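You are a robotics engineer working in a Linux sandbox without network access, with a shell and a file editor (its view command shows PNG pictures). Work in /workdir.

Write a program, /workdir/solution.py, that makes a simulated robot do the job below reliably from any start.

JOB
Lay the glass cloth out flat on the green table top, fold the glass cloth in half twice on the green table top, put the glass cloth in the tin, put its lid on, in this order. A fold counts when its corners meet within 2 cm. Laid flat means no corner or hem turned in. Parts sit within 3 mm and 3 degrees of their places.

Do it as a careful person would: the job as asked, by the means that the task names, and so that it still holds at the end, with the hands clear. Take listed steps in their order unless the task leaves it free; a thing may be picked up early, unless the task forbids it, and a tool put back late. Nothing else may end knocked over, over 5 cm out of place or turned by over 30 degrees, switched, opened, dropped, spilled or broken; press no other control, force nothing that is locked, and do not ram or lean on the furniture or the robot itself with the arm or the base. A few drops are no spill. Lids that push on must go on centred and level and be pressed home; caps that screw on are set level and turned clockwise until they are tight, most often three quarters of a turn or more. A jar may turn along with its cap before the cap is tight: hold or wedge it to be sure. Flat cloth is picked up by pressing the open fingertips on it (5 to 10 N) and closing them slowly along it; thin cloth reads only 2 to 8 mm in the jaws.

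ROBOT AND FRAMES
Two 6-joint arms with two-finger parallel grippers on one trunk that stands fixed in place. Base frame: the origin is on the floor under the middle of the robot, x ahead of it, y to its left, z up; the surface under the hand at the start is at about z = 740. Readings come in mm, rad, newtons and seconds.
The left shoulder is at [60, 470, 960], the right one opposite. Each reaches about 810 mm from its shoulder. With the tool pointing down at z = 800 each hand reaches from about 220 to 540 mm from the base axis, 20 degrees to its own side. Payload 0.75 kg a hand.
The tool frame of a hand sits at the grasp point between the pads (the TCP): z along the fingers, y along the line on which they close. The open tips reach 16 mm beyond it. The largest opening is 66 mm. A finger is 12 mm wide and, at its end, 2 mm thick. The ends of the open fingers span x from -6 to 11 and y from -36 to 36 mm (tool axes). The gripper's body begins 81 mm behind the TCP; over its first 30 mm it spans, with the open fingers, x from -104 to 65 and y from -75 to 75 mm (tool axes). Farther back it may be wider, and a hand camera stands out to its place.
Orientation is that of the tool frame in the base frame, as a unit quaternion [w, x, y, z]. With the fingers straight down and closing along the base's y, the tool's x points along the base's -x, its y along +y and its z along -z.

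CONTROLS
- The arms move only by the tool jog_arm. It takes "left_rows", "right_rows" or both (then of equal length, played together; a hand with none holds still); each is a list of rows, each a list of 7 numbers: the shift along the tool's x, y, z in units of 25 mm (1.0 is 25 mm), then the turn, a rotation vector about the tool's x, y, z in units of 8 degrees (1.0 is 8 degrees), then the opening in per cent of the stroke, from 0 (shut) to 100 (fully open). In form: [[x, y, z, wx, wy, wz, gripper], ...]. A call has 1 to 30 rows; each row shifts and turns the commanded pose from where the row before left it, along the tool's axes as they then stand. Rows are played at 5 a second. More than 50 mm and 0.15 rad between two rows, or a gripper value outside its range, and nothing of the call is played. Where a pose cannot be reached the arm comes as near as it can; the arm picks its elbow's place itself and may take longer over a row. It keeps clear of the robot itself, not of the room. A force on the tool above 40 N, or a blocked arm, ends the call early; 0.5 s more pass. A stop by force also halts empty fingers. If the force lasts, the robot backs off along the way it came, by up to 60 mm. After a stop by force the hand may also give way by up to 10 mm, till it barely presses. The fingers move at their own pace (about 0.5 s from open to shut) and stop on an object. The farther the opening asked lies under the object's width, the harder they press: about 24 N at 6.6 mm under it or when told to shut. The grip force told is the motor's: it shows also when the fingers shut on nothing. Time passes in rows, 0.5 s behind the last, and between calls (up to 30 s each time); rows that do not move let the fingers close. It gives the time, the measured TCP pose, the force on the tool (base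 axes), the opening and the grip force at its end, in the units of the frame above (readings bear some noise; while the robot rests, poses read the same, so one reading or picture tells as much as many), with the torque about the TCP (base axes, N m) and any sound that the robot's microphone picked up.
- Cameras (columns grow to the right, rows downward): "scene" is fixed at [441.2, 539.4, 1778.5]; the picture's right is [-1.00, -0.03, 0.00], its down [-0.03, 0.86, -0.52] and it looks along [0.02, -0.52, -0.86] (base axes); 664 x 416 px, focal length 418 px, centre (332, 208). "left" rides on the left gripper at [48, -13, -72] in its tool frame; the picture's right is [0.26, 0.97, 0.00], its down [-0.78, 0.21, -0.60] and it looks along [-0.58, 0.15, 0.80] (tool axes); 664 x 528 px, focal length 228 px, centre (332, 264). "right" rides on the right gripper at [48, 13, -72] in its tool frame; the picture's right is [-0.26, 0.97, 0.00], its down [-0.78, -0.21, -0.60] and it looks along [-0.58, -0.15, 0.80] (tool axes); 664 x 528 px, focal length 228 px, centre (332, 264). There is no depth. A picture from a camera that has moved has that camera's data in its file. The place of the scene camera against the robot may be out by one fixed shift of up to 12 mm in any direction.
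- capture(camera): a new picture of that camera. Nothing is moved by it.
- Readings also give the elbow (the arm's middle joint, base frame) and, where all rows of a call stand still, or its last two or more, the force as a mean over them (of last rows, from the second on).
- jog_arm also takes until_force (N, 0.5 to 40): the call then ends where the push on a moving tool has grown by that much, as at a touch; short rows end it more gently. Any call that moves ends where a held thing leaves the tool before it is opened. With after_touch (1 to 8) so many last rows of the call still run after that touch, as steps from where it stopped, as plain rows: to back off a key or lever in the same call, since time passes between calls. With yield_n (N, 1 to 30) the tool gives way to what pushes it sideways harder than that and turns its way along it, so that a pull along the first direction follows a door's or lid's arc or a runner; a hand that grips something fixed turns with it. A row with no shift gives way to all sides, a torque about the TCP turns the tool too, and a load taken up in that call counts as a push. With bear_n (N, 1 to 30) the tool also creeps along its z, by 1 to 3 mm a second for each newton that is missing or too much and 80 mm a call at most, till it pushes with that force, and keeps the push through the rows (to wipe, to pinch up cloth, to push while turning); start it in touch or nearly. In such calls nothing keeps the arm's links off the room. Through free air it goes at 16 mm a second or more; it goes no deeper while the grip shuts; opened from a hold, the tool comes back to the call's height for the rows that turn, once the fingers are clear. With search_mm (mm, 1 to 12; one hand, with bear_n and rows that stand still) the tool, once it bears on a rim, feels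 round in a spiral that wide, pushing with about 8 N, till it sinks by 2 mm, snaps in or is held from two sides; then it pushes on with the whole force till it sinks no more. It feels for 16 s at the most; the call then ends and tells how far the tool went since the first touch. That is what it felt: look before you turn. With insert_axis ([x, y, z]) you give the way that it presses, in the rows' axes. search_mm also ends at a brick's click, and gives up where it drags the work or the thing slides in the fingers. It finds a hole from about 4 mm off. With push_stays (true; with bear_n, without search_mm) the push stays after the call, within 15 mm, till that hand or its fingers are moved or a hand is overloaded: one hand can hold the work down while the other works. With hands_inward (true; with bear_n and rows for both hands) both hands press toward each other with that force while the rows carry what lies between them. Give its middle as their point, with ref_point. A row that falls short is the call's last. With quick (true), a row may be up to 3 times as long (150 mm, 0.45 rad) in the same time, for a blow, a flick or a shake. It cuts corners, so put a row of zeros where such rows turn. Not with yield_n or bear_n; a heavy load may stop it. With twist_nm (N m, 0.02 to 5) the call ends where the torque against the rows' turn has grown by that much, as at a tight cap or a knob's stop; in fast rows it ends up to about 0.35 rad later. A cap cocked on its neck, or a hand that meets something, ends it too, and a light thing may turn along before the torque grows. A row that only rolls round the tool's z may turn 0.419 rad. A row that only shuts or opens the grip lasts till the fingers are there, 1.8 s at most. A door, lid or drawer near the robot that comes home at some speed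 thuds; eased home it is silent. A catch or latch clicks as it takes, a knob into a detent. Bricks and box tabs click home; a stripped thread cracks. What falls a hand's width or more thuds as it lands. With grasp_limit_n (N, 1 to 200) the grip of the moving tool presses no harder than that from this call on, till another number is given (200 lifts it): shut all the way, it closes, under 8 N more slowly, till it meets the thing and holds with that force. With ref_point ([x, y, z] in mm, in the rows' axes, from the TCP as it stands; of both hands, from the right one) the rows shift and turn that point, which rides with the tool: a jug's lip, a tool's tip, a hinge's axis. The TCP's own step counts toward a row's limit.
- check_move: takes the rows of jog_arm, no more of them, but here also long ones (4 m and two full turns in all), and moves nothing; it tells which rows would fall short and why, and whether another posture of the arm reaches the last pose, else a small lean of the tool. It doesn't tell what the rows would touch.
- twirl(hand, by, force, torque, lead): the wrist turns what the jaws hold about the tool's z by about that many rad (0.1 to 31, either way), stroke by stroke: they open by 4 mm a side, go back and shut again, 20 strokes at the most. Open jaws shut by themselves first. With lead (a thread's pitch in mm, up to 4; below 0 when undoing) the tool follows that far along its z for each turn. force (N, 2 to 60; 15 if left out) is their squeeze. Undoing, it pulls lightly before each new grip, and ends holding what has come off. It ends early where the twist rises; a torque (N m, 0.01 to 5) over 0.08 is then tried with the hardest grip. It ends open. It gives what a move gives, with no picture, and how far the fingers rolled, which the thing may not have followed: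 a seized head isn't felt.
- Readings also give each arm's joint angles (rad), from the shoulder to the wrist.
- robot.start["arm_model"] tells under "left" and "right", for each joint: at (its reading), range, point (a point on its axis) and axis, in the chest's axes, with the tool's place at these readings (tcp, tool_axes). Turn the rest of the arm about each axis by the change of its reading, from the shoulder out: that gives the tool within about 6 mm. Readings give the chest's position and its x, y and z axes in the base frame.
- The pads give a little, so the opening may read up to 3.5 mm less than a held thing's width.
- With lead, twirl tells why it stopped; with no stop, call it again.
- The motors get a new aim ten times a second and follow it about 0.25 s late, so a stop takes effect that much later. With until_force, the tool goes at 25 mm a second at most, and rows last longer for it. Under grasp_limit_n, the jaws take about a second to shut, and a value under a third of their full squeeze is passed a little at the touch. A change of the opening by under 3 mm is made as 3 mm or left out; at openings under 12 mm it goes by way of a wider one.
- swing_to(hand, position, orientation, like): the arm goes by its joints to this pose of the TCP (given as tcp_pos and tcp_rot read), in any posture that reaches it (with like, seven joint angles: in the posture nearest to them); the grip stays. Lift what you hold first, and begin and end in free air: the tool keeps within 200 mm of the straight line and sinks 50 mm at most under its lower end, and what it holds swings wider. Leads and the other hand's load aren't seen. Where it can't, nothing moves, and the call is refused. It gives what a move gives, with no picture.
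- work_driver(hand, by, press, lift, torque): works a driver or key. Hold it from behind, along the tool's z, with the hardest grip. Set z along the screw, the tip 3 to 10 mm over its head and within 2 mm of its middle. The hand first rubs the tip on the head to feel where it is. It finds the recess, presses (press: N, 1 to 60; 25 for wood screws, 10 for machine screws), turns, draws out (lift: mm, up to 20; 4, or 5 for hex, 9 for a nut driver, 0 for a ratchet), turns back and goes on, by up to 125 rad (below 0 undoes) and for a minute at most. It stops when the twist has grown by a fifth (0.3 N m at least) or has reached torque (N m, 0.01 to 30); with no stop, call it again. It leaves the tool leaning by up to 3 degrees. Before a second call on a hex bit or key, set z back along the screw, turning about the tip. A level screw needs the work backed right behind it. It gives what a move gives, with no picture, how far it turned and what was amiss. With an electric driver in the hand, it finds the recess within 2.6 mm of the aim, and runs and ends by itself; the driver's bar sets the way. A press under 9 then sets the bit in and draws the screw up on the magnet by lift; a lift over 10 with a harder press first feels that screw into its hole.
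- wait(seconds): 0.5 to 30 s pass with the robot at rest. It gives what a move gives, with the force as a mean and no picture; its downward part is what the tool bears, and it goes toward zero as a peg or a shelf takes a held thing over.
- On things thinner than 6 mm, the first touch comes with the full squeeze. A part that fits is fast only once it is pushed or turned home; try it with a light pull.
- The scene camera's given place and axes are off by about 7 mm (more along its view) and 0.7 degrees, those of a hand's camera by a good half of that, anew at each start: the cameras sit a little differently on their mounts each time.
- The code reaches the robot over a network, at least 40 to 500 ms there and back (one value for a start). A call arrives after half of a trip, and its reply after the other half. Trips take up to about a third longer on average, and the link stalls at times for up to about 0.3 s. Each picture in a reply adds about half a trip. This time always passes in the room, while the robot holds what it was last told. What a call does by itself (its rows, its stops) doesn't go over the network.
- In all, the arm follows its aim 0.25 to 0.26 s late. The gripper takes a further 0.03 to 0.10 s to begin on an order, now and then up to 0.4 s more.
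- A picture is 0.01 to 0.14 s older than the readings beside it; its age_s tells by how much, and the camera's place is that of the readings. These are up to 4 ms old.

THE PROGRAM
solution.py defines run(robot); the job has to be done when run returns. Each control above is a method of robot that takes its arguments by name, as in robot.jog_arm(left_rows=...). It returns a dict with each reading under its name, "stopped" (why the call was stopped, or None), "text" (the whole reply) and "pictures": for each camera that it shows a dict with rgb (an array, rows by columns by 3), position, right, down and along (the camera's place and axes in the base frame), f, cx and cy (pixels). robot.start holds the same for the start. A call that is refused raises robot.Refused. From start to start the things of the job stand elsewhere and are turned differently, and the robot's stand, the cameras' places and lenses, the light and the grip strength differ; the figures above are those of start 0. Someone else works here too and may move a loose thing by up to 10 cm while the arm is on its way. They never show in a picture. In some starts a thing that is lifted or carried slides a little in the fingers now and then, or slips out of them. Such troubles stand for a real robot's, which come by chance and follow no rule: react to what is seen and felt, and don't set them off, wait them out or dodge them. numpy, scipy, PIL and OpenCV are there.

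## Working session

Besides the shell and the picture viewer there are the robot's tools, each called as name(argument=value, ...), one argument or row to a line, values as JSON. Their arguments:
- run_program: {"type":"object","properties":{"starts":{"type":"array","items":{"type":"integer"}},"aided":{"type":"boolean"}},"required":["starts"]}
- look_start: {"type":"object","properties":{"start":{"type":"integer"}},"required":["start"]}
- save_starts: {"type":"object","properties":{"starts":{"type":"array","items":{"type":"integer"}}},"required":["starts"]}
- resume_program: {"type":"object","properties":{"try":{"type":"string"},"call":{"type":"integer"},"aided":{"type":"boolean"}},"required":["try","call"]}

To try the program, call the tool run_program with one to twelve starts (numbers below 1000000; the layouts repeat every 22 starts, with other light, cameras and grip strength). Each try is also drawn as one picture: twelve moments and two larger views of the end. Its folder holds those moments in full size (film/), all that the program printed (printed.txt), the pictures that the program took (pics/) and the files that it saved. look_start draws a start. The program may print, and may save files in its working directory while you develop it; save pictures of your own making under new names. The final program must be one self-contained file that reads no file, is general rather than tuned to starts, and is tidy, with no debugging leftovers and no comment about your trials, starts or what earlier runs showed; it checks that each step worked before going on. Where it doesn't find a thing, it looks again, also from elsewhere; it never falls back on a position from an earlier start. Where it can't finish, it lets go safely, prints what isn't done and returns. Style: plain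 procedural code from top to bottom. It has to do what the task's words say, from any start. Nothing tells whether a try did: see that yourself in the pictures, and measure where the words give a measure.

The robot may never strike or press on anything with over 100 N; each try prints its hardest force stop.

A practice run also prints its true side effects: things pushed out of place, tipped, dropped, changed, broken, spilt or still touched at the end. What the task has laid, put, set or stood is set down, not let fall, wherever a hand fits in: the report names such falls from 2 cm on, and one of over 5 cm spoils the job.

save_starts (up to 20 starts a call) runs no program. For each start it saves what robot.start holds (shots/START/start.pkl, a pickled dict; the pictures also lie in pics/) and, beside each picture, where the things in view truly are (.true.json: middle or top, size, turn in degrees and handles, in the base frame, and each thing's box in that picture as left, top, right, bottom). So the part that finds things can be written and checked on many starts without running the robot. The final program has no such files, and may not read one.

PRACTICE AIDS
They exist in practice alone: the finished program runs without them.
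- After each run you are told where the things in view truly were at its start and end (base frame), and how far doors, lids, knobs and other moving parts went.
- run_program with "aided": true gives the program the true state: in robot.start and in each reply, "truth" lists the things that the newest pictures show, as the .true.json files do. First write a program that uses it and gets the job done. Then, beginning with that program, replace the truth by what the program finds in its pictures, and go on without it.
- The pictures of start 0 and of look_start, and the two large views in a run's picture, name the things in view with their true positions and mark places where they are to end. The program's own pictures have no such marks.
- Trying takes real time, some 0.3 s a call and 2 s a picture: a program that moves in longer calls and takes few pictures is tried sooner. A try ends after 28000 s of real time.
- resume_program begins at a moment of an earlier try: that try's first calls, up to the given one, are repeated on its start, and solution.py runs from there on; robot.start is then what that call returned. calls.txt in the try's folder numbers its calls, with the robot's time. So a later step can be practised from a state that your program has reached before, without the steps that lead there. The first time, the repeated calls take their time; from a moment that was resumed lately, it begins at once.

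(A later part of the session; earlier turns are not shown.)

```bash
cd /workdir && cat dev/parts/p4* dev/parts/p7* && cat dev/dbg.py
```

```text
# ---------------------------------------------------------------- the lid

def locate(kind):
    """The rough place of the tin or lid: from the scene camera, else from the hands."""
    found = find(snap("scene"), kind)
    if not found:
        park(HANDS)
        found = find(snap("scene"), kind)
    for hand in HANDS:
        for y in (350, 150, -50):
            if not found:
                park([OTHER[hand]])
                travel({hand: viewpoint(hand, np.array([450.0, SIDE[hand] * y, TABLE]), 480)})
                found = find(snap(hand), kind)
    if not found:
        raise Unfinished("the %s is nowhere to be seen" % kind)
    return found[0]


def sight(kind, place, cameras):
    """Measure a thing with several cameras at once and calibrate them against it.

    Returns its place, or None if the first camera does not see it.
    """
    views = []
    for camera in cameras:
        shot = snap(camera)
        found = find(shot, kind, place)
        if found:
            views.append((shot, found[1]))
            place = found[0] if camera == cameras[0] else place
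        elif camera == cameras[0]:
            return None
    state["sightings"].append({"kind": kind, "place": place, "views": views})
    calibrate()
    true_thing("tin" if kind == "tin" else "tin lid")  #D
    return state["sightings"][-1]["place"]


def measure_lid(hand, place):
    """Look at the lid from above with one hand and from the side with the other."""
    for _ in range(3):
        target = at(place, LID_PLATE)
        travel({hand: viewpoint(hand, target, 400),
                OTHER[hand]: viewpoint(OTHER[hand], target, 560, low=39)})
        seen = sight("lid", place, (hand, OTHER[hand], "scene"))
        if seen is not None:
            return seen
        place = locate("lid")
    raise Unfinished("the lid cannot be measured")


def measure_tin(place):
    for _ in range(3):
        travel({"right": viewpoint("right", at(place, TIN_RIM), 380)})
        seen = sight("tin", place, ("right",))
        if seen is not None and np.linalg.norm(seen[:2] - place[:2]) < 45:
            state["tin"] = seen
            return
        place = locate("tin") if seen is None else seen
    raise Unfinished("the tin cannot be measured")


def holds_knob(hand):
    return abs(grip_width(hand) - KNOB_WIDTH) < 4.5


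def knob_axes(hand, place):
    """The tool axes with which a hand takes the knob of a lid at that place."""
    heading = azimuth(hand, place)
    tilt = least_tilt(hand, at(place, KNOB_TOP), heading, margin=12)
    if tilt is None:
        raise Unfinished("the lid is out of reach")
    return tool_axes(heading, tilt)


def find_knob(shot, near, lift):
    """Where the knob stands, a hole in the blue of a lid raised by lift, or None."""
    blobs, nesting = cv2.findContours(shot["blue"].astype(np.uint8), cv2.RETR_CCOMP, cv2.CHAIN_APPROX_NONE)
    for blob, (*_, parent) in zip(blobs, nesting[0] if blobs else ()):
        rim = on_plane(shot, blob[:, 0] + 0.5, (LID_PLATE + KNOB_TOP) / 2 + lift + 2)
        middle, size, _ = cv2.minAreaRect(rim.astype(np.float32))
        if parent >= 0 and 20 < min(size) < 33 and max(size) < 55 and distance(middle, near[:2]) < 90:
            return np.array(middle)
    return None


def take_knob(hand, place, lift=0.0, goal=None):
    """Grip the lid, which lies lift over the table, by its knob, in the posture for a goal. Returns where it lay."""
    for _ in range(5):
        axes, top = knob_axes(hand, place if goal is None else goal), KNOB_TOP + lift
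        travel({hand: (at(place, top + 75), axes, STROKE)})
        shot = snap(hand)
        found, knob = find(shot, "lid", place, lift), find_knob(shot, place, lift)
        true_thing("tin lid"); note("knob at", knob)  #D
        if not found and knob is None:
            place = locate("lid")
            continue
        seen = found[0] if found else place
        if knob is not None and distance(knob, seen[:2]) > 8:
            seen = np.r_[knob, seen[2]]
        place, moved = seen, distance(seen[:2], place[:2])
        if moved > 25:
            continue
        tip = at(place, top - 7) + 8 * axes[:, 2]
        come_down(hand, tip, axes, tolerance=2.5)
        set_grip([hand], 0)
        if holds_knob(hand):
            return place
        set_grip([hand], STROKE)
        move({hand: (tip + 90 * UP, axes, STROKE)})
    raise Unfinished("the lid's knob cannot be gripped")


def lid_carried_to(hand, place, goals):
    """The hand's pose that puts the gripped lid on the first goal (x, y, yaw) within reach."""
    tip, axes = pose_of(hand)
    axes = aim_of(hand)[1]
    for goal in goals:
        turns = wrapped(goal[2] - place[2], 90) + np.array([0, -90, 90])
        wanted = azimuth(hand, goal) - bearing(-axes[:, 0])
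        for turn in sorted(turns, key=lambda t: abs(wrapped(t - wanted))):
            end = at(goal, 0) + about_z(turn) @ (tip - at(place, 0)), about_z(turn) @ axes
            if within_reach(hand, *end) and within_reach(hand, end[0] + 30 * UP, end[1]):
                return end
    raise Unfinished("there is no place for the lid within reach")


def shift_lid(hand, place, goals):
    """Move the lid over the table to one of the goals, low enough not to fall."""
    for _ in range(4):
        place = take_knob(hand, place)
        tip, axes = lid_carried_to(hand, place, goals)
        follow({hand: [(aim_of(hand)[0] + 28 * UP, None, None), (tip + 24 * UP, axes, None)]}, speed=150)
        carried = holds_knob(hand)
        if carried:
            move({hand: (tip - 7 * UP, axes, None)}, speed=60)
        set_grip([hand], STROKE)
        move({hand: (tip + 95 * UP, axes, STROKE)})
        found = find(snap(hand), "lid", at(tip, goals[0][2]))
        true_thing("tin lid")  #D
        place = found[0] if found else locate("lid")
        if np.linalg.norm(place[:2] - tip[:2]) < 25 and abs(wrapped(place[2] - goals[0][2], 90)) < 12:
            return place
    raise Unfinished("the lid cannot be moved")


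def beside_tin():
    """The y at which the free part of the table begins."""
    return solid("tin", state["tin"])[:, 1].max()


def make_room():
    """Find the things, choose where the cloth is to lie and put the lid aside."""
    park(HANDS)
    lid, tin = locate("lid"), locate("tin")
    lid = measure_lid("left", lid)
    measure_tin(tin)
    state["top"] = find_table(snap("scene"))
    side = state["top"][1, 1] - LID_HALF - 6
    nearest = beside_tin() + CLOTH / 2 + 28
    state["middle"] = max(nearest, min(0.0, side - LID_HALF - CLOTH / 2 - 42))
    note("top", state["top"], "middle", state["middle"])  #D
    y = min(side, state["middle"] + CLOTH / 2 + LID_HALF + 130)
    if solid("lid", lid)[:, 1].min() < max(state["middle"], 50) + CLOTH / 2 + 60:
        lid = shift_lid("left", lid, [np.array([x, y, 0.0]) for x in (590, 570, 550, 530, 490)])
    state["lid"] = lid

# ---------------------------------------------------------------- into the tin

TIN_FLOOR = 744.0


def runway():
    """The bearing in which the tin's left wall faces, and where before it the folded cloth is to wait."""
    facing = 90 + wrapped(state["tin"][2], 90)
    return facing, state["tin"][:2] + (TIN_HALF + 72 + CLOTH / 4) * direction(facing)


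def spine_spot(corners):
    """The spot in the middle of the folded cloth's spine, which is its near side; the fingers close across it."""
    near_left, near_right = (corner["place"] for corner in corners[:2])
    inward = bearing(near_left - near_right) - 90
    return dict(spot_at((near_left + near_right) / 2, inward, [inward], "pad", care=3.0), heading=inward + 90)


def draw_into_tin(spot):
    """Draw the folded cloth by its spine over the tin's wall, so that its layers stay on each other.

    Returns whether it was pinched.
    """
    park(["left"])
    if not take({"right": spot}):
        return False
    pairs("PADTAKEN"); note("grips", grip_width("right")); snap("right")  #D
    tin, facing = state["tin"], runway()[0]
    end = CLOTH / 4 - 12
    stations = [{"right": at(tin[:2] + ahead * direction(facing), z)} for ahead, z in (
        (TIN_HALF + 78, TABLE + 38), (TIN_HALF + 30, TIN_RIM + 32), (TIN_HALF - 20, TIN_RIM + 30),
        (30, TIN_RIM + 8), (-30, TIN_FLOOR + 28), (10 - end, TIN_FLOOR + 16), (-end, TIN_FLOOR + 12))]
    carry(stations, 90, upright=False)
    pairs("INTIN"); note("grips", grip_width("right"))  #D
    let_go(["right"], TIN_FLOOR + 6, 26)
    return True


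def lies_in_tin():
    """Look into the tin and draw in what hangs over its rim. Returns whether the cloth is in it."""
    for _ in range(4):
        measure_tin(state["tin"])
        tin = state["tin"]
        view = table_view([snap("right")], tin, 230, 1.0, TIN_RIM)
        draw("tin", view); pairs("TIN")  #D
        if view["outline"] is None or square_distance(view["centre"], tin) > TIN_HALF:
            return False
        off_centre = square_distance(view["outline"], tin)
        note("in tin", off_centre.max(), view["area"] / CLOTH ** 2)  #D
        if off_centre.max() < TIN_HALF - 2:
            return True
        outward = unit(view["outline"][off_centre > TIN_HALF - 3].mean(axis=0) - tin[:2])
        pull = min(off_centre.max() - TIN_HALF + 30, 70)
        slide(tin[:2] + pull / 2 * outward, -pull * outward, floor=TIN_FLOOR)
    raise Unfinished("the cloth hangs over the tin's rim")


# ---------------------------------------------------------------- putting the lid on

SEATED = 41.0


def seen_from_above(kind, near, lift=0.0, tin=None):
    """The place (x, y, yaw) and lift of the tin or lid as the right hand's camera alone has them, or None.

    A tin (place, lift) under the lid may show beside it.
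    """
    shot = snap("right")
    edge = blue_blobs(shot)[1]
    edge = edge[square_distance(on_plane(shot, edge, lift + (TIN_RIM if kind == "tin" else LID_PLATE)), near) < 135]
    true_thing("tin"); true_thing("tin lid")  #D
    if len(edge) < 100:
        return None
    off_tin = hull_distance(project(shot, solid("tin", *tin)), edge) if tin else np.inf

    def misfits(values):
        off = hull_distance(project(shot, solid(kind, values, values[3])), edge)
        return np.r_[np.minimum(off, off_tin), (values[3] - lift) / 2]

    fit = least_squares(misfits, np.r_[near, lift], loss="soft_l1", f_scale=0.5)
    note("above", kind, fit.x, np.percentile(np.abs(fit.fun), [50, 75, 90]), len(edge))  #D
    return (fit.x[:3], fit.x[3]) if np.percentile(np.abs(fit.fun), 75) < 1.5 else None


def meeting_place():
    """Where the lid lies within reach of both hands."""
    return np.array([345.0, max(0.0, beside_tin() + LID_HALF + 22), 0.0])


def put_lid_back():
    """Take the lid that the right hand holds off the tin and set it down on the table."""
    high = KNOB_TOP + SEATED + 22
    follow({"right": [(at(aim_of("right")[0], high), None, None), (at(meeting_place(), high), None, None),
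                      (at(meeting_place(), KNOB_TOP - 16), None, None)]}, speed=100)
    let_go_of_knob()


def let_go_of_knob():
    set_grip(["right"], 50)
    move({"right": (aim_of("right")[0] + 80 * UP, None, STROKE)}, speed=150)


def hand_lid_over():
    """Put the lid on the table where the right hand gets at it. Returns its place."""
    for _ in range(5):
        park(HANDS)
        lid = locate("lid")
        if distance(lid[:2], state["tin"][:2]) < 190:
            take_knob("right", state["tin"], SEATED + 5, meeting_place())
            put_lid_back()
        elif distance(lid[:2], meeting_place()[:2]) > 40 and lid[1] > meeting_place()[1] - 40:
            shift_lid("left", lid, [meeting_place()])
        else:
            return lid
    raise Unfinished("the lid cannot be brought to the tin")


def set_lid_on(lid, goal):
    """Carry the lid low to the tin and set it down on it at goal. Returns whether it got there."""
    lid = take_knob("right", lid)
    lid = (seen_from_above("lid", lid) or [lid])[0]
    start, turn = pose_of("right")[0], about_z(wrapped(goal[2] - lid[2], 90))
    tip, axes = at(goal, SEATED) + turn @ (start - at(lid, 0)), turn @ aim_of("right")[1]
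    gap = square_distance(solid("lid", lid)[:, :2], goal).min() - TIN_HALF - 35
    beside = start + max(gap, 0) * at(unit(goal[:2] - lid[:2]), 0)
    follow({"right": [(start + 30 * UP, None, None), (beside + 30 * UP, None, None)]}, speed=150)
    if holds_knob("right"):
        follow({"right": [(at(beside, tip[2] + 40), None, None), (tip + 40 * UP, axes, None)]}, speed=150)
        come_down("right", tip + 16 * UP, axes, tolerance=1.5)
        move({"right": (aim_of("right")[0] - 11 * UP, None, None)}, speed=40, rest=2)
        note("lowered", pose_of("right")[0] - tip, upward_force("right"))  #D
    arrived = holds_knob("right")
    let_go_of_knob()
    return arrived


def nudge_lid(lid, shift):
    """Shift the lid on the tin by closing the fingers round where its knob should be."""
    heading = azimuth("right", lid) + wrapped(bearing(shift) + 90 - azimuth("right", lid), 180)
    axes, z = tool_axes(heading), KNOB_TOP + SEATED - 13
    travel({"right": (at(lid, z + 75), axes, STROKE)})
    come_down("right", at(lid, z), axes, tolerance=6.0)
    lid = (seen_from_above("lid", lid, SEATED) or [lid])[0]
    come_down("right", at(lid[:2] + shift, z), axes, tolerance=1.0)
    set_grip(["right"], KNOB_WIDTH + 14)
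    set_grip(["right"], KNOB_WIDTH - 2)
    seen_from_above("lid", lid, SEATED); note("nudged", lid, shift, pose_of("right")[0], grip_width("right"))  #D
    let_go_of_knob()


def put_lid_on():
    """Put the lid on the tin and nudge it until it has sunk in where the tin stands.

    Both are measured from one and the same pose. A lid that lies level but far off
    is hooked over the tin's wall; it is set on anew, with an allowance for the miss.
    """
    def look(kind, *where):
        follow({"right": [(lookout + [0, 20, -40], about_z(6) @ axes, STROKE), (lookout, axes, None)]}, rest=2)
        return seen_from_above(kind, *where) or (None, None)

    allowance = np.zeros(3)
    for _ in range(5):
        lid = hand_lid_over()
        measure_tin(state["tin"])
        lookout, axes = at(state["tin"], TIN_RIM + 190), tool_axes(heading_of(knob_axes("right", lid)))
        tin, rim = look("tin", state["tin"])
        if tin is None or not set_lid_on(lid, tin + allowance):
            continue
        for nudges in range(6):
            lid, lift = look("lid", tin, rim + SEATED, (tin, rim))
            note("LID", lid is not None and (lid - tin, lift - rim))  #D
            if lid is None:
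                break
            off, sunk = distance(lid[:2], tin[:2]), lift < rim + SEATED + 1.8
            if sunk and off < 2.0 and abs(lid[2] - tin[2]) < 2:
                return
            if nudges == 0 and off < 14:
                allowance += 0.7 * (tin - lid)
            if off > (5.5 if sunk else 12) or abs(lid[2] - tin[2]) > 2:
                break
            nudge_lid(lid, max(off, 0 if sunk else 2.5) * unit(tin[:2] - lid[:2]))
    raise Unfinished("the lid does not sit square on the tin")


# ---- debugging only
import pickle as _pk, time as _tm, os as _os
_D={'caps':[],'t0':_tm.time(),'truth':{},'log':None}
def _fmt(x):
    if isinstance(x,np.ndarray): return '['+' '.join(_fmt(v) for v in x)+']'
    if isinstance(x,(float,np.floating)): return '%.1f'%x if abs(x)>=3 else '%.2f'%x
    if isinstance(x,(list,tuple)): return '('+' '.join(_fmt(v) for v in x)+')'
    if isinstance(x,dict): return ' '.join('%s=%s'%(k,_fmt(v)) for k,v in x.items())
    return str(x)
def note(*a):
    if _D['log'] is None: _D['log']=open(_os.environ.get('DLOG','log.txt'),'a')
    _D['log'].write('%5.1f '%state.get('readings',{}).get('time',0)+' '.join(_fmt(x) for x in a)+'\n'); _D['log'].flush()
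def posture(R):
    h,r,t=Rotation.from_matrix(R@np.diag([-1.,1,-1])).as_euler('ZXY',degrees=True); return 'hd %.0f tl %.0f ro %.0f'%(h,-t,r)
def trace(hands):
    r=state['readings']; _D['calls']=_D.get('calls',0)+1
    for h in hands:
        p,R=pose_of(h); a=aim_of(h)[0]
        note('  .',h[0],p,'lag',p-a,posture(R),'F',np.array(r[h+'_force']),'g',r[h+'_grip_width'],'w%.0f'%(_tm.time()-_D['t0']))
def record(camera,reply):
    for t in reply.get('truth') or []:
        if 'centre' in t: _D['truth'][t['name']]=t
    _D['caps'].append(dict(cam=camera,truth=reply.get('truth'),read={k:v for k,v in state['readings'].items() if k not in('pictures','text','truth','arm_model')},pic={k:v for k,v in reply['pictures'][camera].items() if k!='rgb'},
       cal=dict(offsets={k:v.copy() for k,v in state['offsets'].items()},mount=dict(state['mount']),tin=state.get('tin'),top=state.get('top'))))
    _pk.dump(_D['caps'],open('caps.pkl','wb'))
def true_cloth(tag,fresh=False):
    if fresh: record('scene',state['robot'].capture(camera='scene'))
    c=_D['truth'].get('glass cloth')
    if c: note('TRUE',tag,'open',c['lies_open'],'top',c['top_z'],np.array(c['own_corners']).astype(int).tolist())
    return c and np.array(c['own_corners'])
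def true_thing(name):
    t=_D['truth'].get(name)
    if t: note('TRUE',name,t['centre'],t['yaw'],'tilt',t['tilt'])
def draw(tag,view,marks=(),lines=()):
    im=view['rgb'].copy(); im[~view['known']]//=2
    def px(p): return tuple(int(round(v)) for v in ((np.array(p[:2])-view['origin'])/view['cell']))
    if view.get('outline') is not None:
        for p in view['outline']: 
            u=px(p)
            if 0<=u[1]<im.shape[0] and 0<=u[0]<im.shape[1]: im[u[1],u[0]]=(255,255,0)
    for m in marks: cv2.circle(im,px(m),3,(255,0,255),1)
    for a,b in lines: cv2.line(im,px(a),px(b),(0,0,255),1)
    c=_D['truth'].get('glass cloth')
    im=cv2.resize(im,(330,330),interpolation=cv2.INTER_AREA if im.shape[0]>330 else cv2.INTER_LINEAR); k=330/view['rgb'].shape[0]
    im=np.ascontiguousarray(im.transpose(1,0,2)[::-1,::-1])
    if c:
        for i,p in enumerate(c['own_corners']):
            u=px(p); u=(int(330-u[1]*k),int(330-u[0]*k)); cv2.drawMarker(im,u,(0,0,0),cv2.MARKER_CROSS,7); cv2.putText(im,str(i),(u[0]+3,u[1]-3),0,.4,(0,0,0))
    _D['n']=_D.get('n',0)+1
    cv2.imwrite('%s%03d_%s.png'%(_os.environ.get('DPRE','d'),_D['n'],tag),im[...,::-1])
def dump_state(tag):
    d={k:v for k,v in state.items() if k not in('robot','sightings','readings','pressed')}
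    d['sightings']=[dict(s,views=[({k:v for k,v in sh.items() if k not in('rgb','smooth','green','blue','white','red')},e) for sh,e in s['views']]) for s in state['sightings']]
    _pk.dump(d,open('state_%s.pkl'%tag,'wb')); note('STATE',tag)
def start_no():
    return int(_os.getcwd().split('start')[-1].split('_')[0])
def resume(robot,path):
    state.clear(); state.update(_pk.load(open(path,'rb'))); state.update(robot=robot,readings=robot.start,adrift=set(HANDS)); state['pinched at']={}
    if not state.get('sightings'): state['sightings']=[]; globals()['calibrate']=lambda:None
    state['aim']={h:read_pose(h) for h in HANDS}
    state['opening']={h:(0. if grip_width(h)<14 else min(100.,grip_width(h)/.65)) for h in HANDS}
def variant(name):
    for k in range(999):
        try: _os.makedirs('/workdir/cnt/%s_%d'%(name,k)); note('VARIANT',k); return k
        except FileExistsError: pass
def closeup(tag,hand,place,half=70):
    draw(tag,table_view([snap(hand)],np.array(place[:2],float),half,0.5))
def pairs(tag):
    c=true_cloth(tag,True); d=sorted(round(float(np.linalg.norm(c[i]-c[j]))) for i in range(4) for j in range(i))
    note('PAIRS',tag,d[:2] if d[2]>100 and d[1]<100 else d)
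_D['limit']=1e9
def out_of_time():
    if state['readings']['time']>_D['limit']: raise Unfinished('debug time limit')
```

```bash
cd /workdir; cat dev/cp.py dev/rounds.py dev/lg.sh dev/build.sh; ls runs | tail -30
```

```text
# cp.py out cols scale run:start:time+cam[:...]  first picture of that camera at or after the time
import sys; sys.path.insert(0,'/workdir/dev')
import dl,cv2,numpy as np
ims=[]; sc=float(sys.argv[3])
for a in sys.argv[4:]:
    run,s,*ts=a.split(':'); caps=dl.load('/workdir/runs/%s_start%s'%(run,s))
    for t in ts:
        h={'l':'left','r':'right','s':'scene'}[t[-1]]
        c=[c for c in caps if c['cam']==h and c['read']['time']>=float(t[:-1])-.06][0]; im=c['pic']['rgb']
        im=cv2.resize(im[30:300,200:540],(664,528),interpolation=cv2.INTER_CUBIC) if h=='scene' else im
        im=cv2.resize(im,None,fx=sc,fy=sc,interpolation=cv2.INTER_AREA)
        cv2.putText(im,'%s %.0f%s'%(s,c['read']['time'],h[0]),(2,12),0,.45,(255,255,0),1); ims.append(im)
dl.grid(ims,int(sys.argv[2]),sys.argv[1])
import sys,glob,cv2,numpy as np
run,out,sc,n=sys.argv[1],sys.argv[2],float(sys.argv[3]),int(sys.argv[4]); rows=[]
for s in sys.argv[5:]:
    s,*k=s.split(':'); k=int(k[0]) if k else 0
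    ims=[]
    fs=sorted(glob.glob('/workdir/runs/%s_start%s/d*.png'%(run,s)))
    pick=[]
    for i,f in enumerate(fs):
        if f.endswith('_round.png'): pick.append(fs[i+1] if i+1<len(fs) and fs[i+1].endswith('survey.png') else f)
    for j,f in list(enumerate(pick))[k:k+n]:
        im=cv2.resize(cv2.imread(f)[35:295,35:295],None,fx=sc,fy=sc,interpolation=cv2.INTER_AREA); cv2.putText(im,'%s:%d'%(s,j),(2,12),0,.42,(0,255,255),1); ims.append(im)
    ims+= [ims[0]*0]*(n-len(ims)); rows.append(np.hstack(ims))
cv2.imwrite('/workdir/view/%s.png'%out,np.vstack(rows))
#!/bin/bash
# lg.sh run starts... : compact log
r=$1; shift
for s in "$@"; do echo "== $s"; grep -E "${G:-ROUND|EMPTY|SLIP|LOST|UNFIN|FOLD|pull|TRUE (hang|fold)|corner .*\(\)$}" runs/${r}_start$s/log.txt | cut -c1-${W:-130}; done
#!/bin/bash
# build.sh [final|extra.py]
cd /workdir
if [ "$1" = final ]; then cat dev/parts/p*.py | grep -v '#D$' > solution.py
else cat dev/parts/p*.py dev/dbg.py $1 > solution.py; fi
cp solution.py dev/sol.py; python3 -c "import ast;ast.parse(open('solution.py').read())"
029_start13
029_start16
029_start18
029_start2
029_start3
029_start4
029_start5
029_start6
029_start7
030_start9
031_start9
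032_start9
033_start9
034_start9
035_start9
036_start9
037_start9
038_start9
039_start0
039_start1
039_start10
039_start13
039_start16
039_start18
039_start2
039_start3
039_start4
039_start5
039_start7
039_start9
```

```bash
cd /workdir && python3 dev/rounds.py 039 r039a 0.62 12 0 1 2 3 4 5 && python3 dev/rounds.py 039 r039b 0.62 12 7 9 10 13 16 18; G='grips|PAIRS|lay double|closed' W=170 dev/lg.sh 039 0 3 4 7 | grep -v "PAIRS NOW" | head -120
```

```text
== 0
 41.0 closed right=([6.5 2.14 2.88] 6.1 0.00)
 76.5 closed left=([-1.42 -4.5 4.9] 5.3 -35.0) right=([-3.5 6.4 3.2] 0.00 0.00)
 94.5 closed right=([0.84 3.4 3.1] 6.5 0.00)
139.5 closed left=([4.7 -14.6 4.9] 2.30 -5.0) right=([3.0 11.7 2.37] 8.0 0.00)
184.5 closed left=([3.7 -4.6 2.88] 6.5 0.00) right=([3.6 -0.20 2.02] 2.70 0.00)
185.9 grips (2.30 2.30) 338.8
185.9 lay double left=[575.3 79.8 945.0] right=[575.3 -259.0 945.0] [320.0 -40.0] -22.0 338.8 0.00
190.2 PAIRS HANG (6 19)
190.2 grips (2.30 2.30)
195.2 PAIRS LAID (13 18)
220.0 closed left=([5.8 -9.6 6.1] 5.7 0.00) right=([2.03 1.06 3.8] 4.6 0.00)
221.4 grips (2.30 2.30) 130.6
221.4 lay double left=[515.0 15.3 945.0] right=[515.0 -115.3 945.0] [320.0 -50.0] 0.00 130.6 0.00
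226.7 PAIRS HANG (27 96)
226.7 grips (2.30 2.30)
230.6 PAIRS LAID (28 107 164 171 217 224)
261.1 closed left=([11.6 -14.0 5.4] 3.0 30.0) right=([7.7 13.6 3.6] 6.1 -15.0)
300.2 closed right=([1.05 3.4 3.5] 7.6 0.00)
329.1 closed left=([4.0 -14.0 3.3] 6.8 5.0) right=([3.2 16.2 4.1] 8.4 35.0)
345.4 closed left=([4.4 -9.9 3.3] 4.2 5.0)
393.5 closed left=([7.1 -5.2 3.7] 5.3 5.0)
425.3 closed right=([1.80 6.3 6.5] 8.0 0.00)
462.0 closed left=([19.1 -4.8 7.5] 6.8 45.0) right=([13.6 12.9 5.8] 6.8 -15.0)
517.0 closed left=([3.2 -16.7 2.88] 2.70 0.00) right=([7.6 12.5 3.4] 6.5 0.00)
557.8 closed left=([5.2 -16.2 4.7] 6.5 0.00) right=([6.3 8.9 1.92] 1.90 0.00)
598.9 closed left=([-1.00 -5.2 2.68] 6.1 0.00) right=([0.98 0.85 1.93] 6.5 0.00)
600.4 grips (2.30 2.30) 334.1
600.4 lay double left=[574.4 77.6 945.0] right=[574.4 -256.5 945.0] [320.0 -40.0] -22.0 334.1 0.00
604.6 PAIRS HANG (28 44)
604.6 grips (2.30 2.30)
609.5 PAIRS LAID (8 46)
634.2 closed left=([3.7 -10.4 6.2] 8.4 0.00) right=([3.4 1.56 4.0] 6.8 0.00)
635.5 grips (3.4 2.70) 133.1
635.5 lay double left=[515.0 16.6 945.0] right=[515.0 -116.6 945.0] [320.0 -50.0] 0.00 133.1 0.00
640.6 PAIRS HANG (21 45 57 63 65 73)
640.6 grips (3.4 2.30)
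644.7 PAIRS LAID (10 19 25 53 56 59)
656.6 PAIRS FINAL (11 15 23 53 56 58)
== 3
 45.3 closed left=([-1.52 -5.6 3.9] 0.00 15.0)
 64.1 closed left=([-3.4 -5.4 4.2] 5.5 15.0)
100.6 closed left=([-7.6 -7.9 2.50] 4.3 -10.0) right=([2.44 10.7 5.3] 3.2 0.00)
148.0 closed left=([-5.3 -15.8 1.97] 4.9 0.00) right=([6.0 15.5 4.5] 5.5 0.00)
193.8 closed left=([-1.32 -17.3 1.89] 6.1 0.00) right=([4.5 14.7 4.5] 4.9 0.00)
240.6 closed left=([1.04 -1.93 3.3] 3.2 0.00) right=([1.01 -1.22 4.0] 4.3 0.00)
242.1 grips (2.90 2.30) 337.6
242.1 lay double left=[643.8 271.7 945.0] right=[643.8 -65.9 945.0] [320.0 40.0] 22.0 337.6 70.0
247.7 PAIRS HANG (8 26)
247.7 grips (2.90 2.30)
253.4 PAIRS LAID (3 4)
278.9 closed left=([-0.28 -1.13 6.3] 4.9 0.00) right=([1.62 5.7 8.5] 4.9 0.00)
279.9 grips (4.6 4.6) 134.3
279.9 lay double left=[585.0 17.1 945.0] right=[585.0 -117.1 945.0] [320.0 -50.0] 0.00 134.3 70.0
286.0 PAIRS HANG (12 24 29 34 53 61)
286.0 grips (4.3 4.6)
290.7 PAIRS LAID (4 6 9 17 22 22)
327.9 PAIRS FINAL (3 7 9 17 22 23)
== 4
 67.9 closed left=([0.79 -0.95 5.3] 7.7 0.00)
117.8 closed left=([2.95 -12.8 5.0] 2.40 20.0) right=([2.90 8.7 0.98] 4.2 0.00)
179.1 closed left=([1.60 -11.2 5.2] 2.10 0.00) right=([0.45 6.9 2.60] 5.9 5.0)
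238.9 closed left=([-1.24 -2.22 4.3] 2.40 0.00) right=([-0.95 -1.37 0.46] 2.80 0.00)
240.5 grips (2.40 2.40) 336.2
240.5 lay double left=[574.8 257.6 945.0] right=[574.8 -78.6 945.0] [320.0 40.0] 22.0 336.2 0.00
247.8 PAIRS HANG (4 23)
247.8 grips (2.40 2.40)
255.1 PAIRS LAID (4 10)
297.0 closed left=([-0.90 -1.28 5.7] 4.5 0.00) right=([3.8 4.1 3.9] 6.6 0.00)
298.8 grips (4.5 2.40) 132.3
298.8 lay double left=[515.0 16.1 945.0] right=[515.0 -116.1 945.0] [320.0 -50.0] 0.00 132.3 0.00
306.7 PAIRS HANG (17 18 35 40 49 50)
306.7 grips (4.2 2.40)
313.3 PAIRS LAID (4 11 13 57 61 63)
386.9 closed right=([-0.81 -1.85 2.71] 6.3 0.00)
388.8 PAIRS PADTAKEN (2 25 25 39 53 53)
388.8 grips 2.10
395.5 PAIRS INTIN (9 21 26 49 50 59)
395.5 grips 2.10
404.7 PAIRS TIN (10 21 25 48 49 58)
491.1 PAIRS FINAL (10 21 25 48 49 58)
== 7
 43.7 closed left=([-1.86 1.61 4.0] 4.3 0.00)
 63.5 closed left=([-0.15 1.01 3.0] 5.0 0.00)
 97.1 closed left=([-3.2 -10.8 2.54] 2.00 0.00) right=([5.1 13.5 3.2] 2.00 0.00)
170.7 closed left=([-3.3 -0.22 2.75] 2.30 0.00) right=([-5.4 -1.25 2.14] 2.30 0.00)
172.0 grips (2.30 2.30) 336.3
172.0 lay double left=[643.5 271.0 945.0] right=[643.5 -65.3 945.0] [320.0 40.0] 22.0 336.3 70.0
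179.1 PAIRS HANG (10 62)
179.1 grips (2.30 2.30)
186.3 PAIRS LAID (8 9)
226.2 closed left=([-0.20 -3.7 4.2] 5.6 0.00) right=([4.6 -0.38 5.4] 4.0 0.00)
228.3 grips (2.30 2.30) 136.2
228.3 lay double left=[585.0 29.7 945.0] right=[585.0 -106.5 945.0] [320.0 -38.4] 0.00 136.2 70.0
235.7 PAIRS HANG (21 63 96 113 116 130)
235.7 grips (2.30 2.30)
242.5 PAIRS LAID (16 40 74 88 91 103)
283.7 closed left=([5.3 -12.6 5.4] 3.0 25.0) right=([1.57 0.91 3.3] 8.6 -70.0)
338.7 closed left=([-6.1 -1.34 3.8] 1.70 5.0) right=([5.1 9.3 3.3] 2.30 -5.0)
397.6 closed left=([-4.2 -12.7 4.9] 5.3 0.00) right=([6.4 3.3 2.99] 4.6 65.0)
449.7 closed left=([-0.87 -16.1 6.2] 1.70 5.0) right=([8.6 16.3 2.40] 2.30 0.00)
506.0 closed left=([0.99 -19.5 5.1] 5.0 10.0) right=([6.8 14.8 2.85] 2.00 0.00)
523.2 closed left=([0.70 -10.2 5.4] 1.70 10.0)
577.0 closed left=([8.1 -14.3 3.8] 2.30 0.00) right=([5.6 16.1 2.09] 2.30 0.00)
634.2 closed left=([-2.19 -16.3 6.1] 5.3 5.0) right=([2.96 16.5 2.58] 2.00 0.00)
649.6 closed left=([-2.88 -10.6 6.3] 0.00 5.0)
663.8 closed left=([-3.7 -10.2 6.1] 1.70 5.0)
699.7 PAIRS FINAL (82 100 179 214 282 339)
```

View /workdir/view/r039a.png

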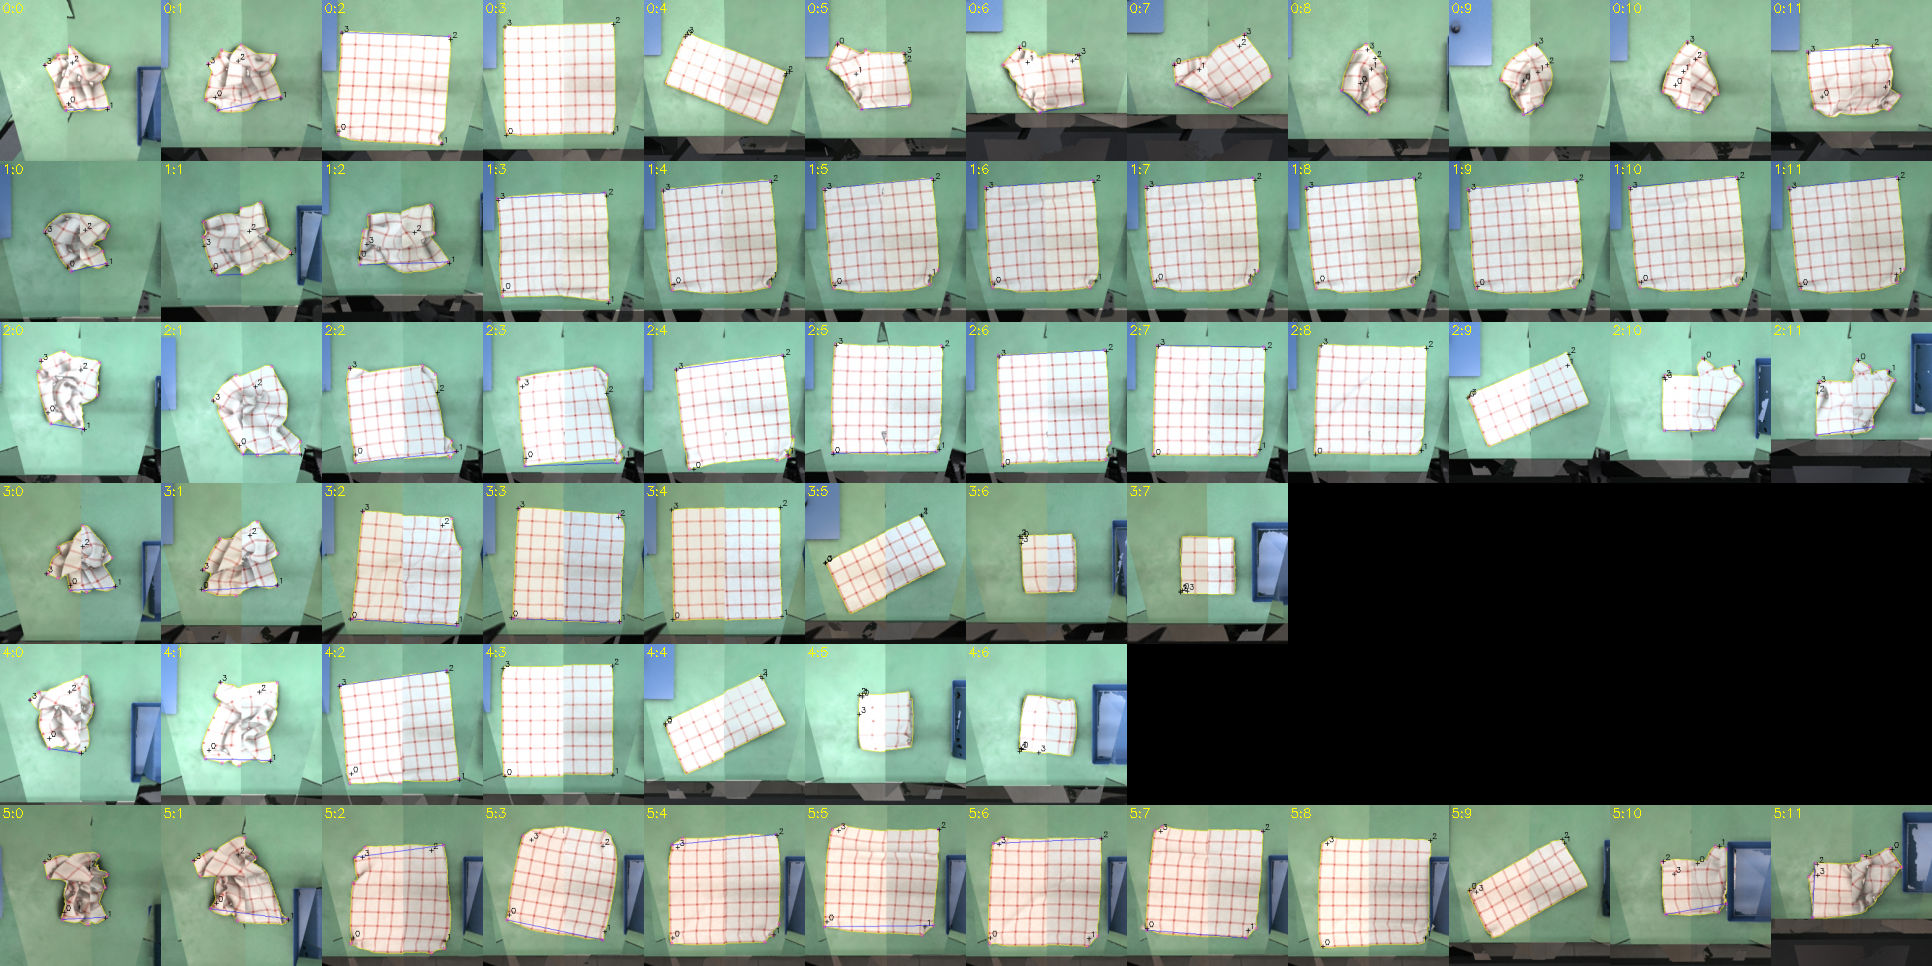

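View /workdir/view/r039b.png

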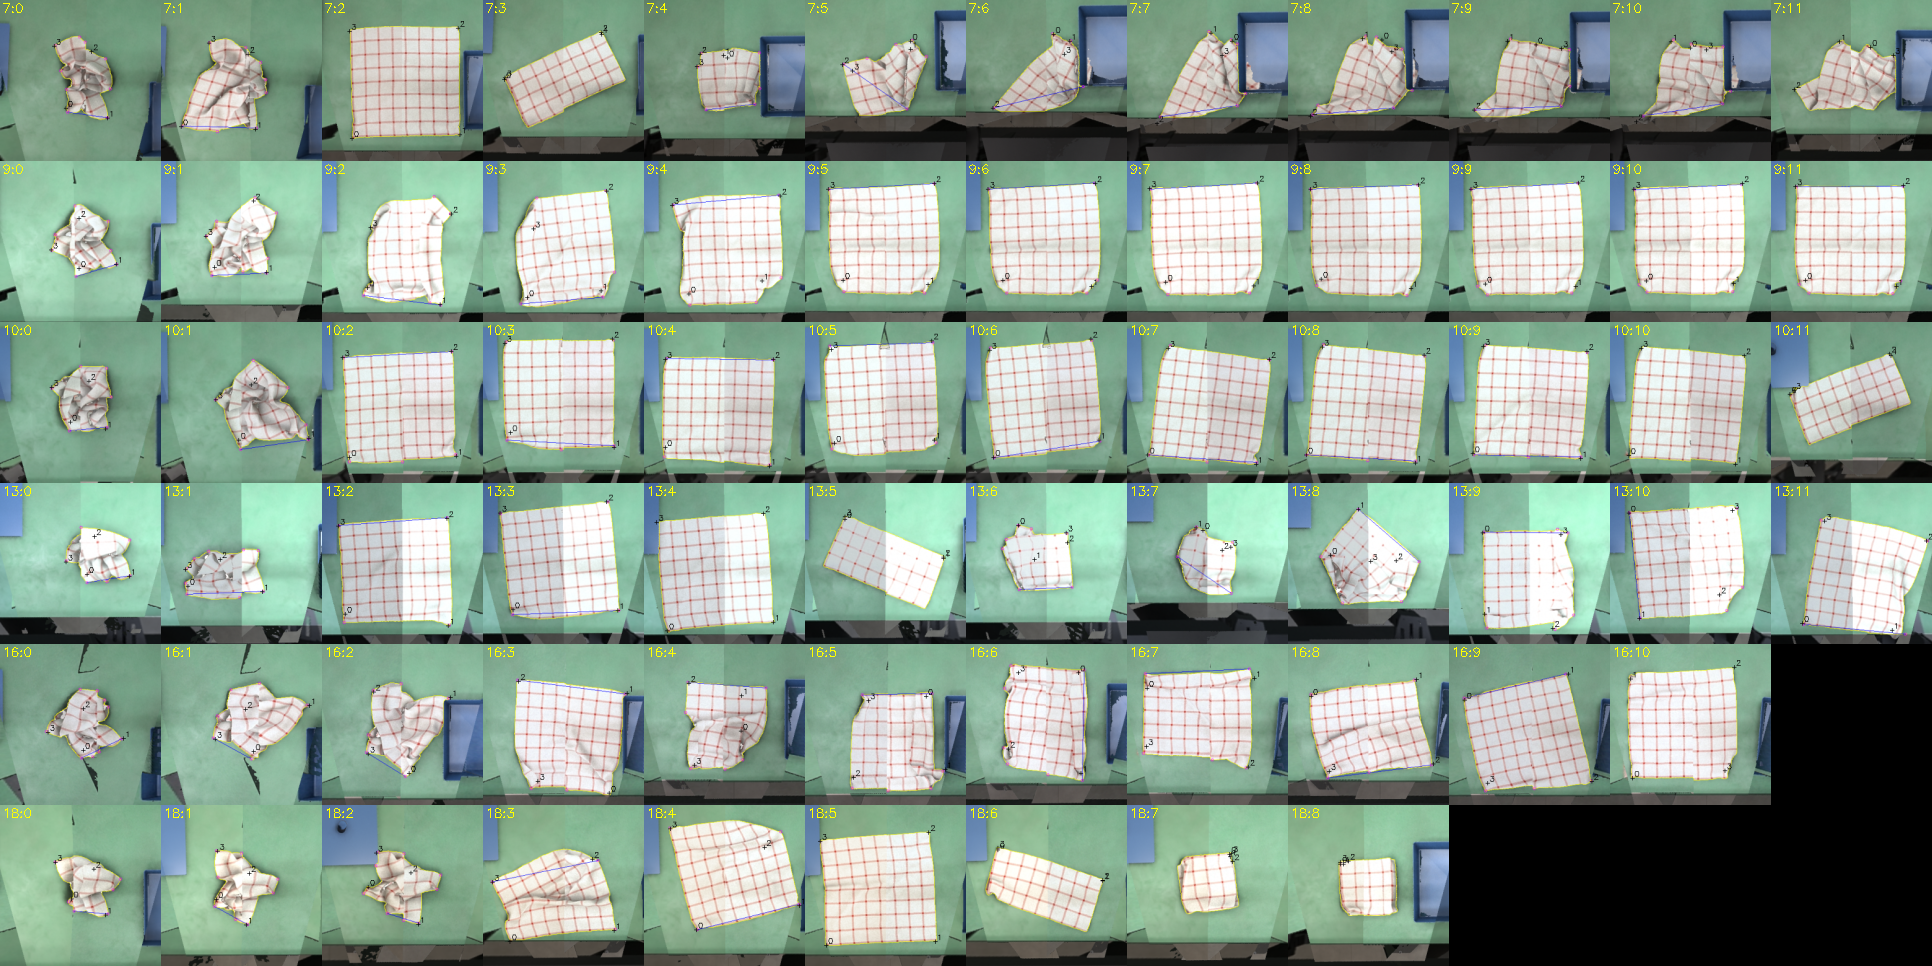

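```bash
cd /workdir && G='ROUND|options|corner|flat\?|LOST|crowded' W=200 dev/lg.sh 039 1 | sed -n 22,50p; for s in 0 2 3 4 5 7 10 13 18; do echo "== $s"; grep -E "pressed|closed|grips|stripe|landing" runs/039_start$s/log.txt | grep -B7 -E "grips .* 1[0-9][0-9]\.[0-9]$" | cut -c1-150 | head -9; done
```

```text
216.2 flat? ([350.9 365.1 356.1 336.2] [12.5 33.3 5.9 2.08] [6.3 4.7 2.62 1.38])
216.2 options ((19.9 [604.1 201.5] [634.2 -148.2]) (32.8 [280.1 168.2] [291.4 -145.4]) (33.5 [604.1 201.5] [280.1 168.2]))
221.0 corner left [604.1 201.5] place=[602.9 200.6] inward=-129.7 index=183 angles=[95.6 98.1 90.6]
221.0 corner right [634.2 -148.2] place=[631.3 -150.3] inward=136.0 index=78 angles=[103.6 102.1 92.1]
264.2 ROUND 0 5 area 1.01
264.2 flat? ([351.3 363.3 357.8 336.9] [15.6 37.3 5.8 1.31] [5.5 5.3 2.80 1.62])
264.2 options ((13.7 [608.5 199.5] [640.6 -149.5]) (36.1 [608.5 199.5] [285.5 167.9]) (38.3 [285.5 167.9] [608.5 199.5]))
269.0 corner left [608.5 199.5] place=[604.8 200.6] inward=-129.0 index=189 angles=[97.3 97.2 91.0]
269.0 corner right [640.6 -149.5] place=[637.0 -152.1] inward=136.5 index=77 angles=[101.6 101.5 91.7]
311.9 ROUND 0 6 area 1.01
311.9 flat? ([354.1 354.1 357.8 338.6] [16.3 27.7 4.3 5.0] [6.5 3.4 1.77 1.77])
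311.9 options ((18.1 [612.7 197.4] [634.5 -149.6]) (42.7 [612.7 197.4] [288.2 173.5]) (43.2 [288.2 173.5] [288.3 -141.2]))
316.7 corner left [612.7 197.4] place=[610.4 198.0] inward=227.8 index=192 angles=[100.8 101.0 92.8]
316.7 corner right [634.5 -149.6] place=[632.8 -151.7] inward=141.1 index=82 angles=[87.3 97.5 88.8]
359.1 ROUND 0 7 area 1.01
359.1 flat? ([351.1 364.0 358.7 335.4] [14.3 38.3 4.6 4.2] [9.2 4.3 2.00 2.24])
359.1 options ((18.8 [614.4 200.1] [641.8 -147.2]) (43.2 [614.4 200.1] [288.9 172.3]) (45.2 [288.9 172.3] [614.4 200.1]))
363.7 corner left [614.4 200.1] place=[612.2 200.2] inward=227.5 index=195 angles=[98.2 97.9 91.4]
363.7 corner right [641.8 -147.2] place=[639.2 -150.5] inward=137.3 index=76 angles=[98.6 97.9 89.8]
406.0 ROUND 0 8 area 1.02
406.0 flat? ([350.9 362.8 358.7 341.6] [15.1 33.4 4.0 3.6] [9.6 5.6 2.02 2.06])
406.0 options ((26.6 [612.2 202.2] [642.2 -146.3]) (36.0 [284.7 169.8] [296.5 -144.5]) (37.2 [612.2 202.2] [284.7 169.8]))
410.7 corner left [612.2 202.2] place=[610.3 202.9] inward=-131.4 index=188 angles=[94.8 95.3 90.3]
410.7 corner right [642.2 -146.3] place=[639.3 -149.2] inward=137.8 index=77 angles=[94.2 97.2 89.1]
452.8 ROUND 0 9 area 1.02
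452.8 flat? ([353.2 361.4 356.5 342.0] [16.5 29.9 6.4 2.35] [5.9 3.8 2.34 1.51])
452.8 options ((41.7 [607.2 199.4] [636.0 -148.5]) (63.9 [283.8 171.9] [289.2 -146.2]) (65.8 [607.2 199.4] [283.8 171.9]))
457.6 corner left [607.2 199.4] place=[605.8 198.9] inward=-128.5 index=190 angles=[101.4 99.1 92.4]
457.6 corner right [636.0 -148.5] place=[634.0 -151.5] inward=140.3 index=83 angles=[98.4 100.0 90.5]
== 0
205.5 stripe -6.0 16.1 2.38
205.5 stripe 1.50 18.5 3.5
209.3 landing left=[1.03 -2.13 6.7] right=[-3.0 -1.19 7.4]
211.1 pressed left=([3.4 0.86 6.0] 12.0) right=([-2.79 0.37 3.8] 15.4)
211.1 stripe 1.00 15.9 4.7
211.1 stripe 2.50 18.4 3.0
220.0 closed left=([5.8 -9.6 6.1] 5.7 0.00) right=([2.03 1.06 3.8] 4.6 0.00)
221.4 grips (2.30 2.30) 130.6
--
== 2
513.5 stripe 2.00 17.9 2.50
513.5 stripe 0.00 16.0 2.19
518.6 landing left=[-1.59 1.77 6.5] right=[-1.26 0.55 7.3]
520.6 pressed left=([0.55 3.2 2.48] 15.9) right=([0.92 3.9 7.1] 11.4)
520.6 stripe 0.50 18.9 3.1
520.6 stripe 0.50 19.3 3.6
533.8 closed left=([4.2 -2.61 2.18] 4.1 0.00) right=([7.0 6.7 7.7] 4.6 0.00)
535.6 grips (2.40 4.1) 135.2
== 3
264.2 stripe -2.00 18.4 2.55
264.2 stripe 0.00 16.3 2.10
267.9 landing left=[0.06 0.27 19.3] right=[-1.53 0.59 17.5]
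269.7 pressed left=([1.62 -3.2 6.2] 11.8) right=([1.94 1.82 8.6] 8.2)
269.7 stripe 2.00 19.7 4.0
269.7 stripe 2.50 16.7 4.2
278.9 closed left=([-0.28 -1.13 6.3] 4.9 0.00) right=([1.62 5.7 8.5] 4.9 0.00)
279.9 grips (4.6 4.6) 134.3
== 4
279.1 stripe 3.5 18.7 3.1
279.1 stripe 3.5 17.1 3.4
282.9 landing left=[-0.31 -0.72 20.3] right=[1.43 0.36 13.5]
285.1 pressed left=([0.13 1.44 5.5] 9.1) right=([4.6 1.62 4.0] 7.0)
285.1 stripe -0.50 19.2 3.1
285.1 stripe 2.00 16.5 3.2
297.0 closed left=([-0.90 -1.28 5.7] 4.5 0.00) right=([3.8 4.1 3.9] 6.6 0.00)
298.8 grips (4.5 2.40) 132.3
== 5
448.1 pressed left=([2.82 1.45 5.2] 6.2) right=([0.36 3.7 3.4] 8.8)
448.1 stripe 3.5 18.9 3.4
448.1 stripe 2.00 13.6 2.20
450.3 landing left=[-3.4 0.39 17.6] right=[2.21 3.6 3.5]
452.1 pressed left=([3.0 0.43 5.1] 7.0)
452.1 stripe -2.50 19.4 3.3
461.9 closed left=([-0.79 -2.95 4.7] 4.4 0.00) right=([3.7 3.8 3.3] 5.1 0.00)
463.6 grips (2.30 1.80) 142.6
== 7
207.6 stripe 5.0 16.9 3.5
211.3 landing left=[-1.18 -0.96 18.6] right=[0.71 -1.24 19.3]
213.4 pressed left=([2.25 -0.56 4.3] 9.1) right=([0.56 2.22 5.3] 4.7)
215.1 pressed left=([2.25 -0.46 4.3] 9.1) right=([1.03 2.72 5.2] 10.1)
215.1 stripe -1.50 20.3 3.9
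215.1 stripe 2.00 16.5 3.4
226.2 closed left=([-0.20 -3.7 4.2] 5.6 0.00) right=([4.6 -0.38 5.4] 4.0 0.00)
228.3 grips (2.30 2.30) 136.2
== 10
562.9 landing left=[1.62 -1.09 2.31] right=[0.73 1.92 4.2]
564.8 pressed right=([-1.58 1.11 -2.72] 9.1)
564.8 stripe 3.00 13.1 2.48
567.1 landing left=[1.62 -1.13 2.31] right=[1.84 -1.02 6.8]
569.0 pressed right=([-1.68 0.10 -2.59] 8.0)
569.0 stripe 0.50 14.5 3.0
578.3 closed left=([2.64 -3.0 2.12] 3.0 0.00) right=([4.6 1.97 -2.78] 4.8 0.00)
579.4 grips (2.60 4.8) 137.7
== 13
247.6 stripe -5.5 18.9 3.9
247.6 stripe -0.50 17.3 2.50
251.6 landing left=[-1.19 -1.60 8.3] right=[0.04 2.27 19.8]
253.4 pressed left=([3.3 0.32 7.6] 13.7) right=([4.3 -0.88 2.87] 6.9)
253.4 stripe -0.50 19.2 4.4
253.4 stripe 1.00 18.3 2.92
263.7 closed left=([2.38 -12.6 7.5] 7.2 0.00) right=([0.01 -1.77 2.95] 5.4 0.00)
265.3 grips (3.2 2.40) 126.9
== 18
298.9 stripe -3.00 15.6 2.87
298.9 stripe -2.00 18.0 3.5
301.4 landing left=[1.13 1.91 19.0] right=[-3.6 -1.02 2.56]
303.2 pressed left=([5.5 1.30 5.6] 3.4)
304.6 pressed left=([5.9 0.79 5.4] 9.4)
304.6 stripe -0.50 15.5 2.92
313.9 closed left=([1.80 -1.91 5.3] 5.6 0.00) right=([-2.40 -0.64 2.74] 4.3 0.00)
315.6 grips (1.90 4.2) 137.7
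```

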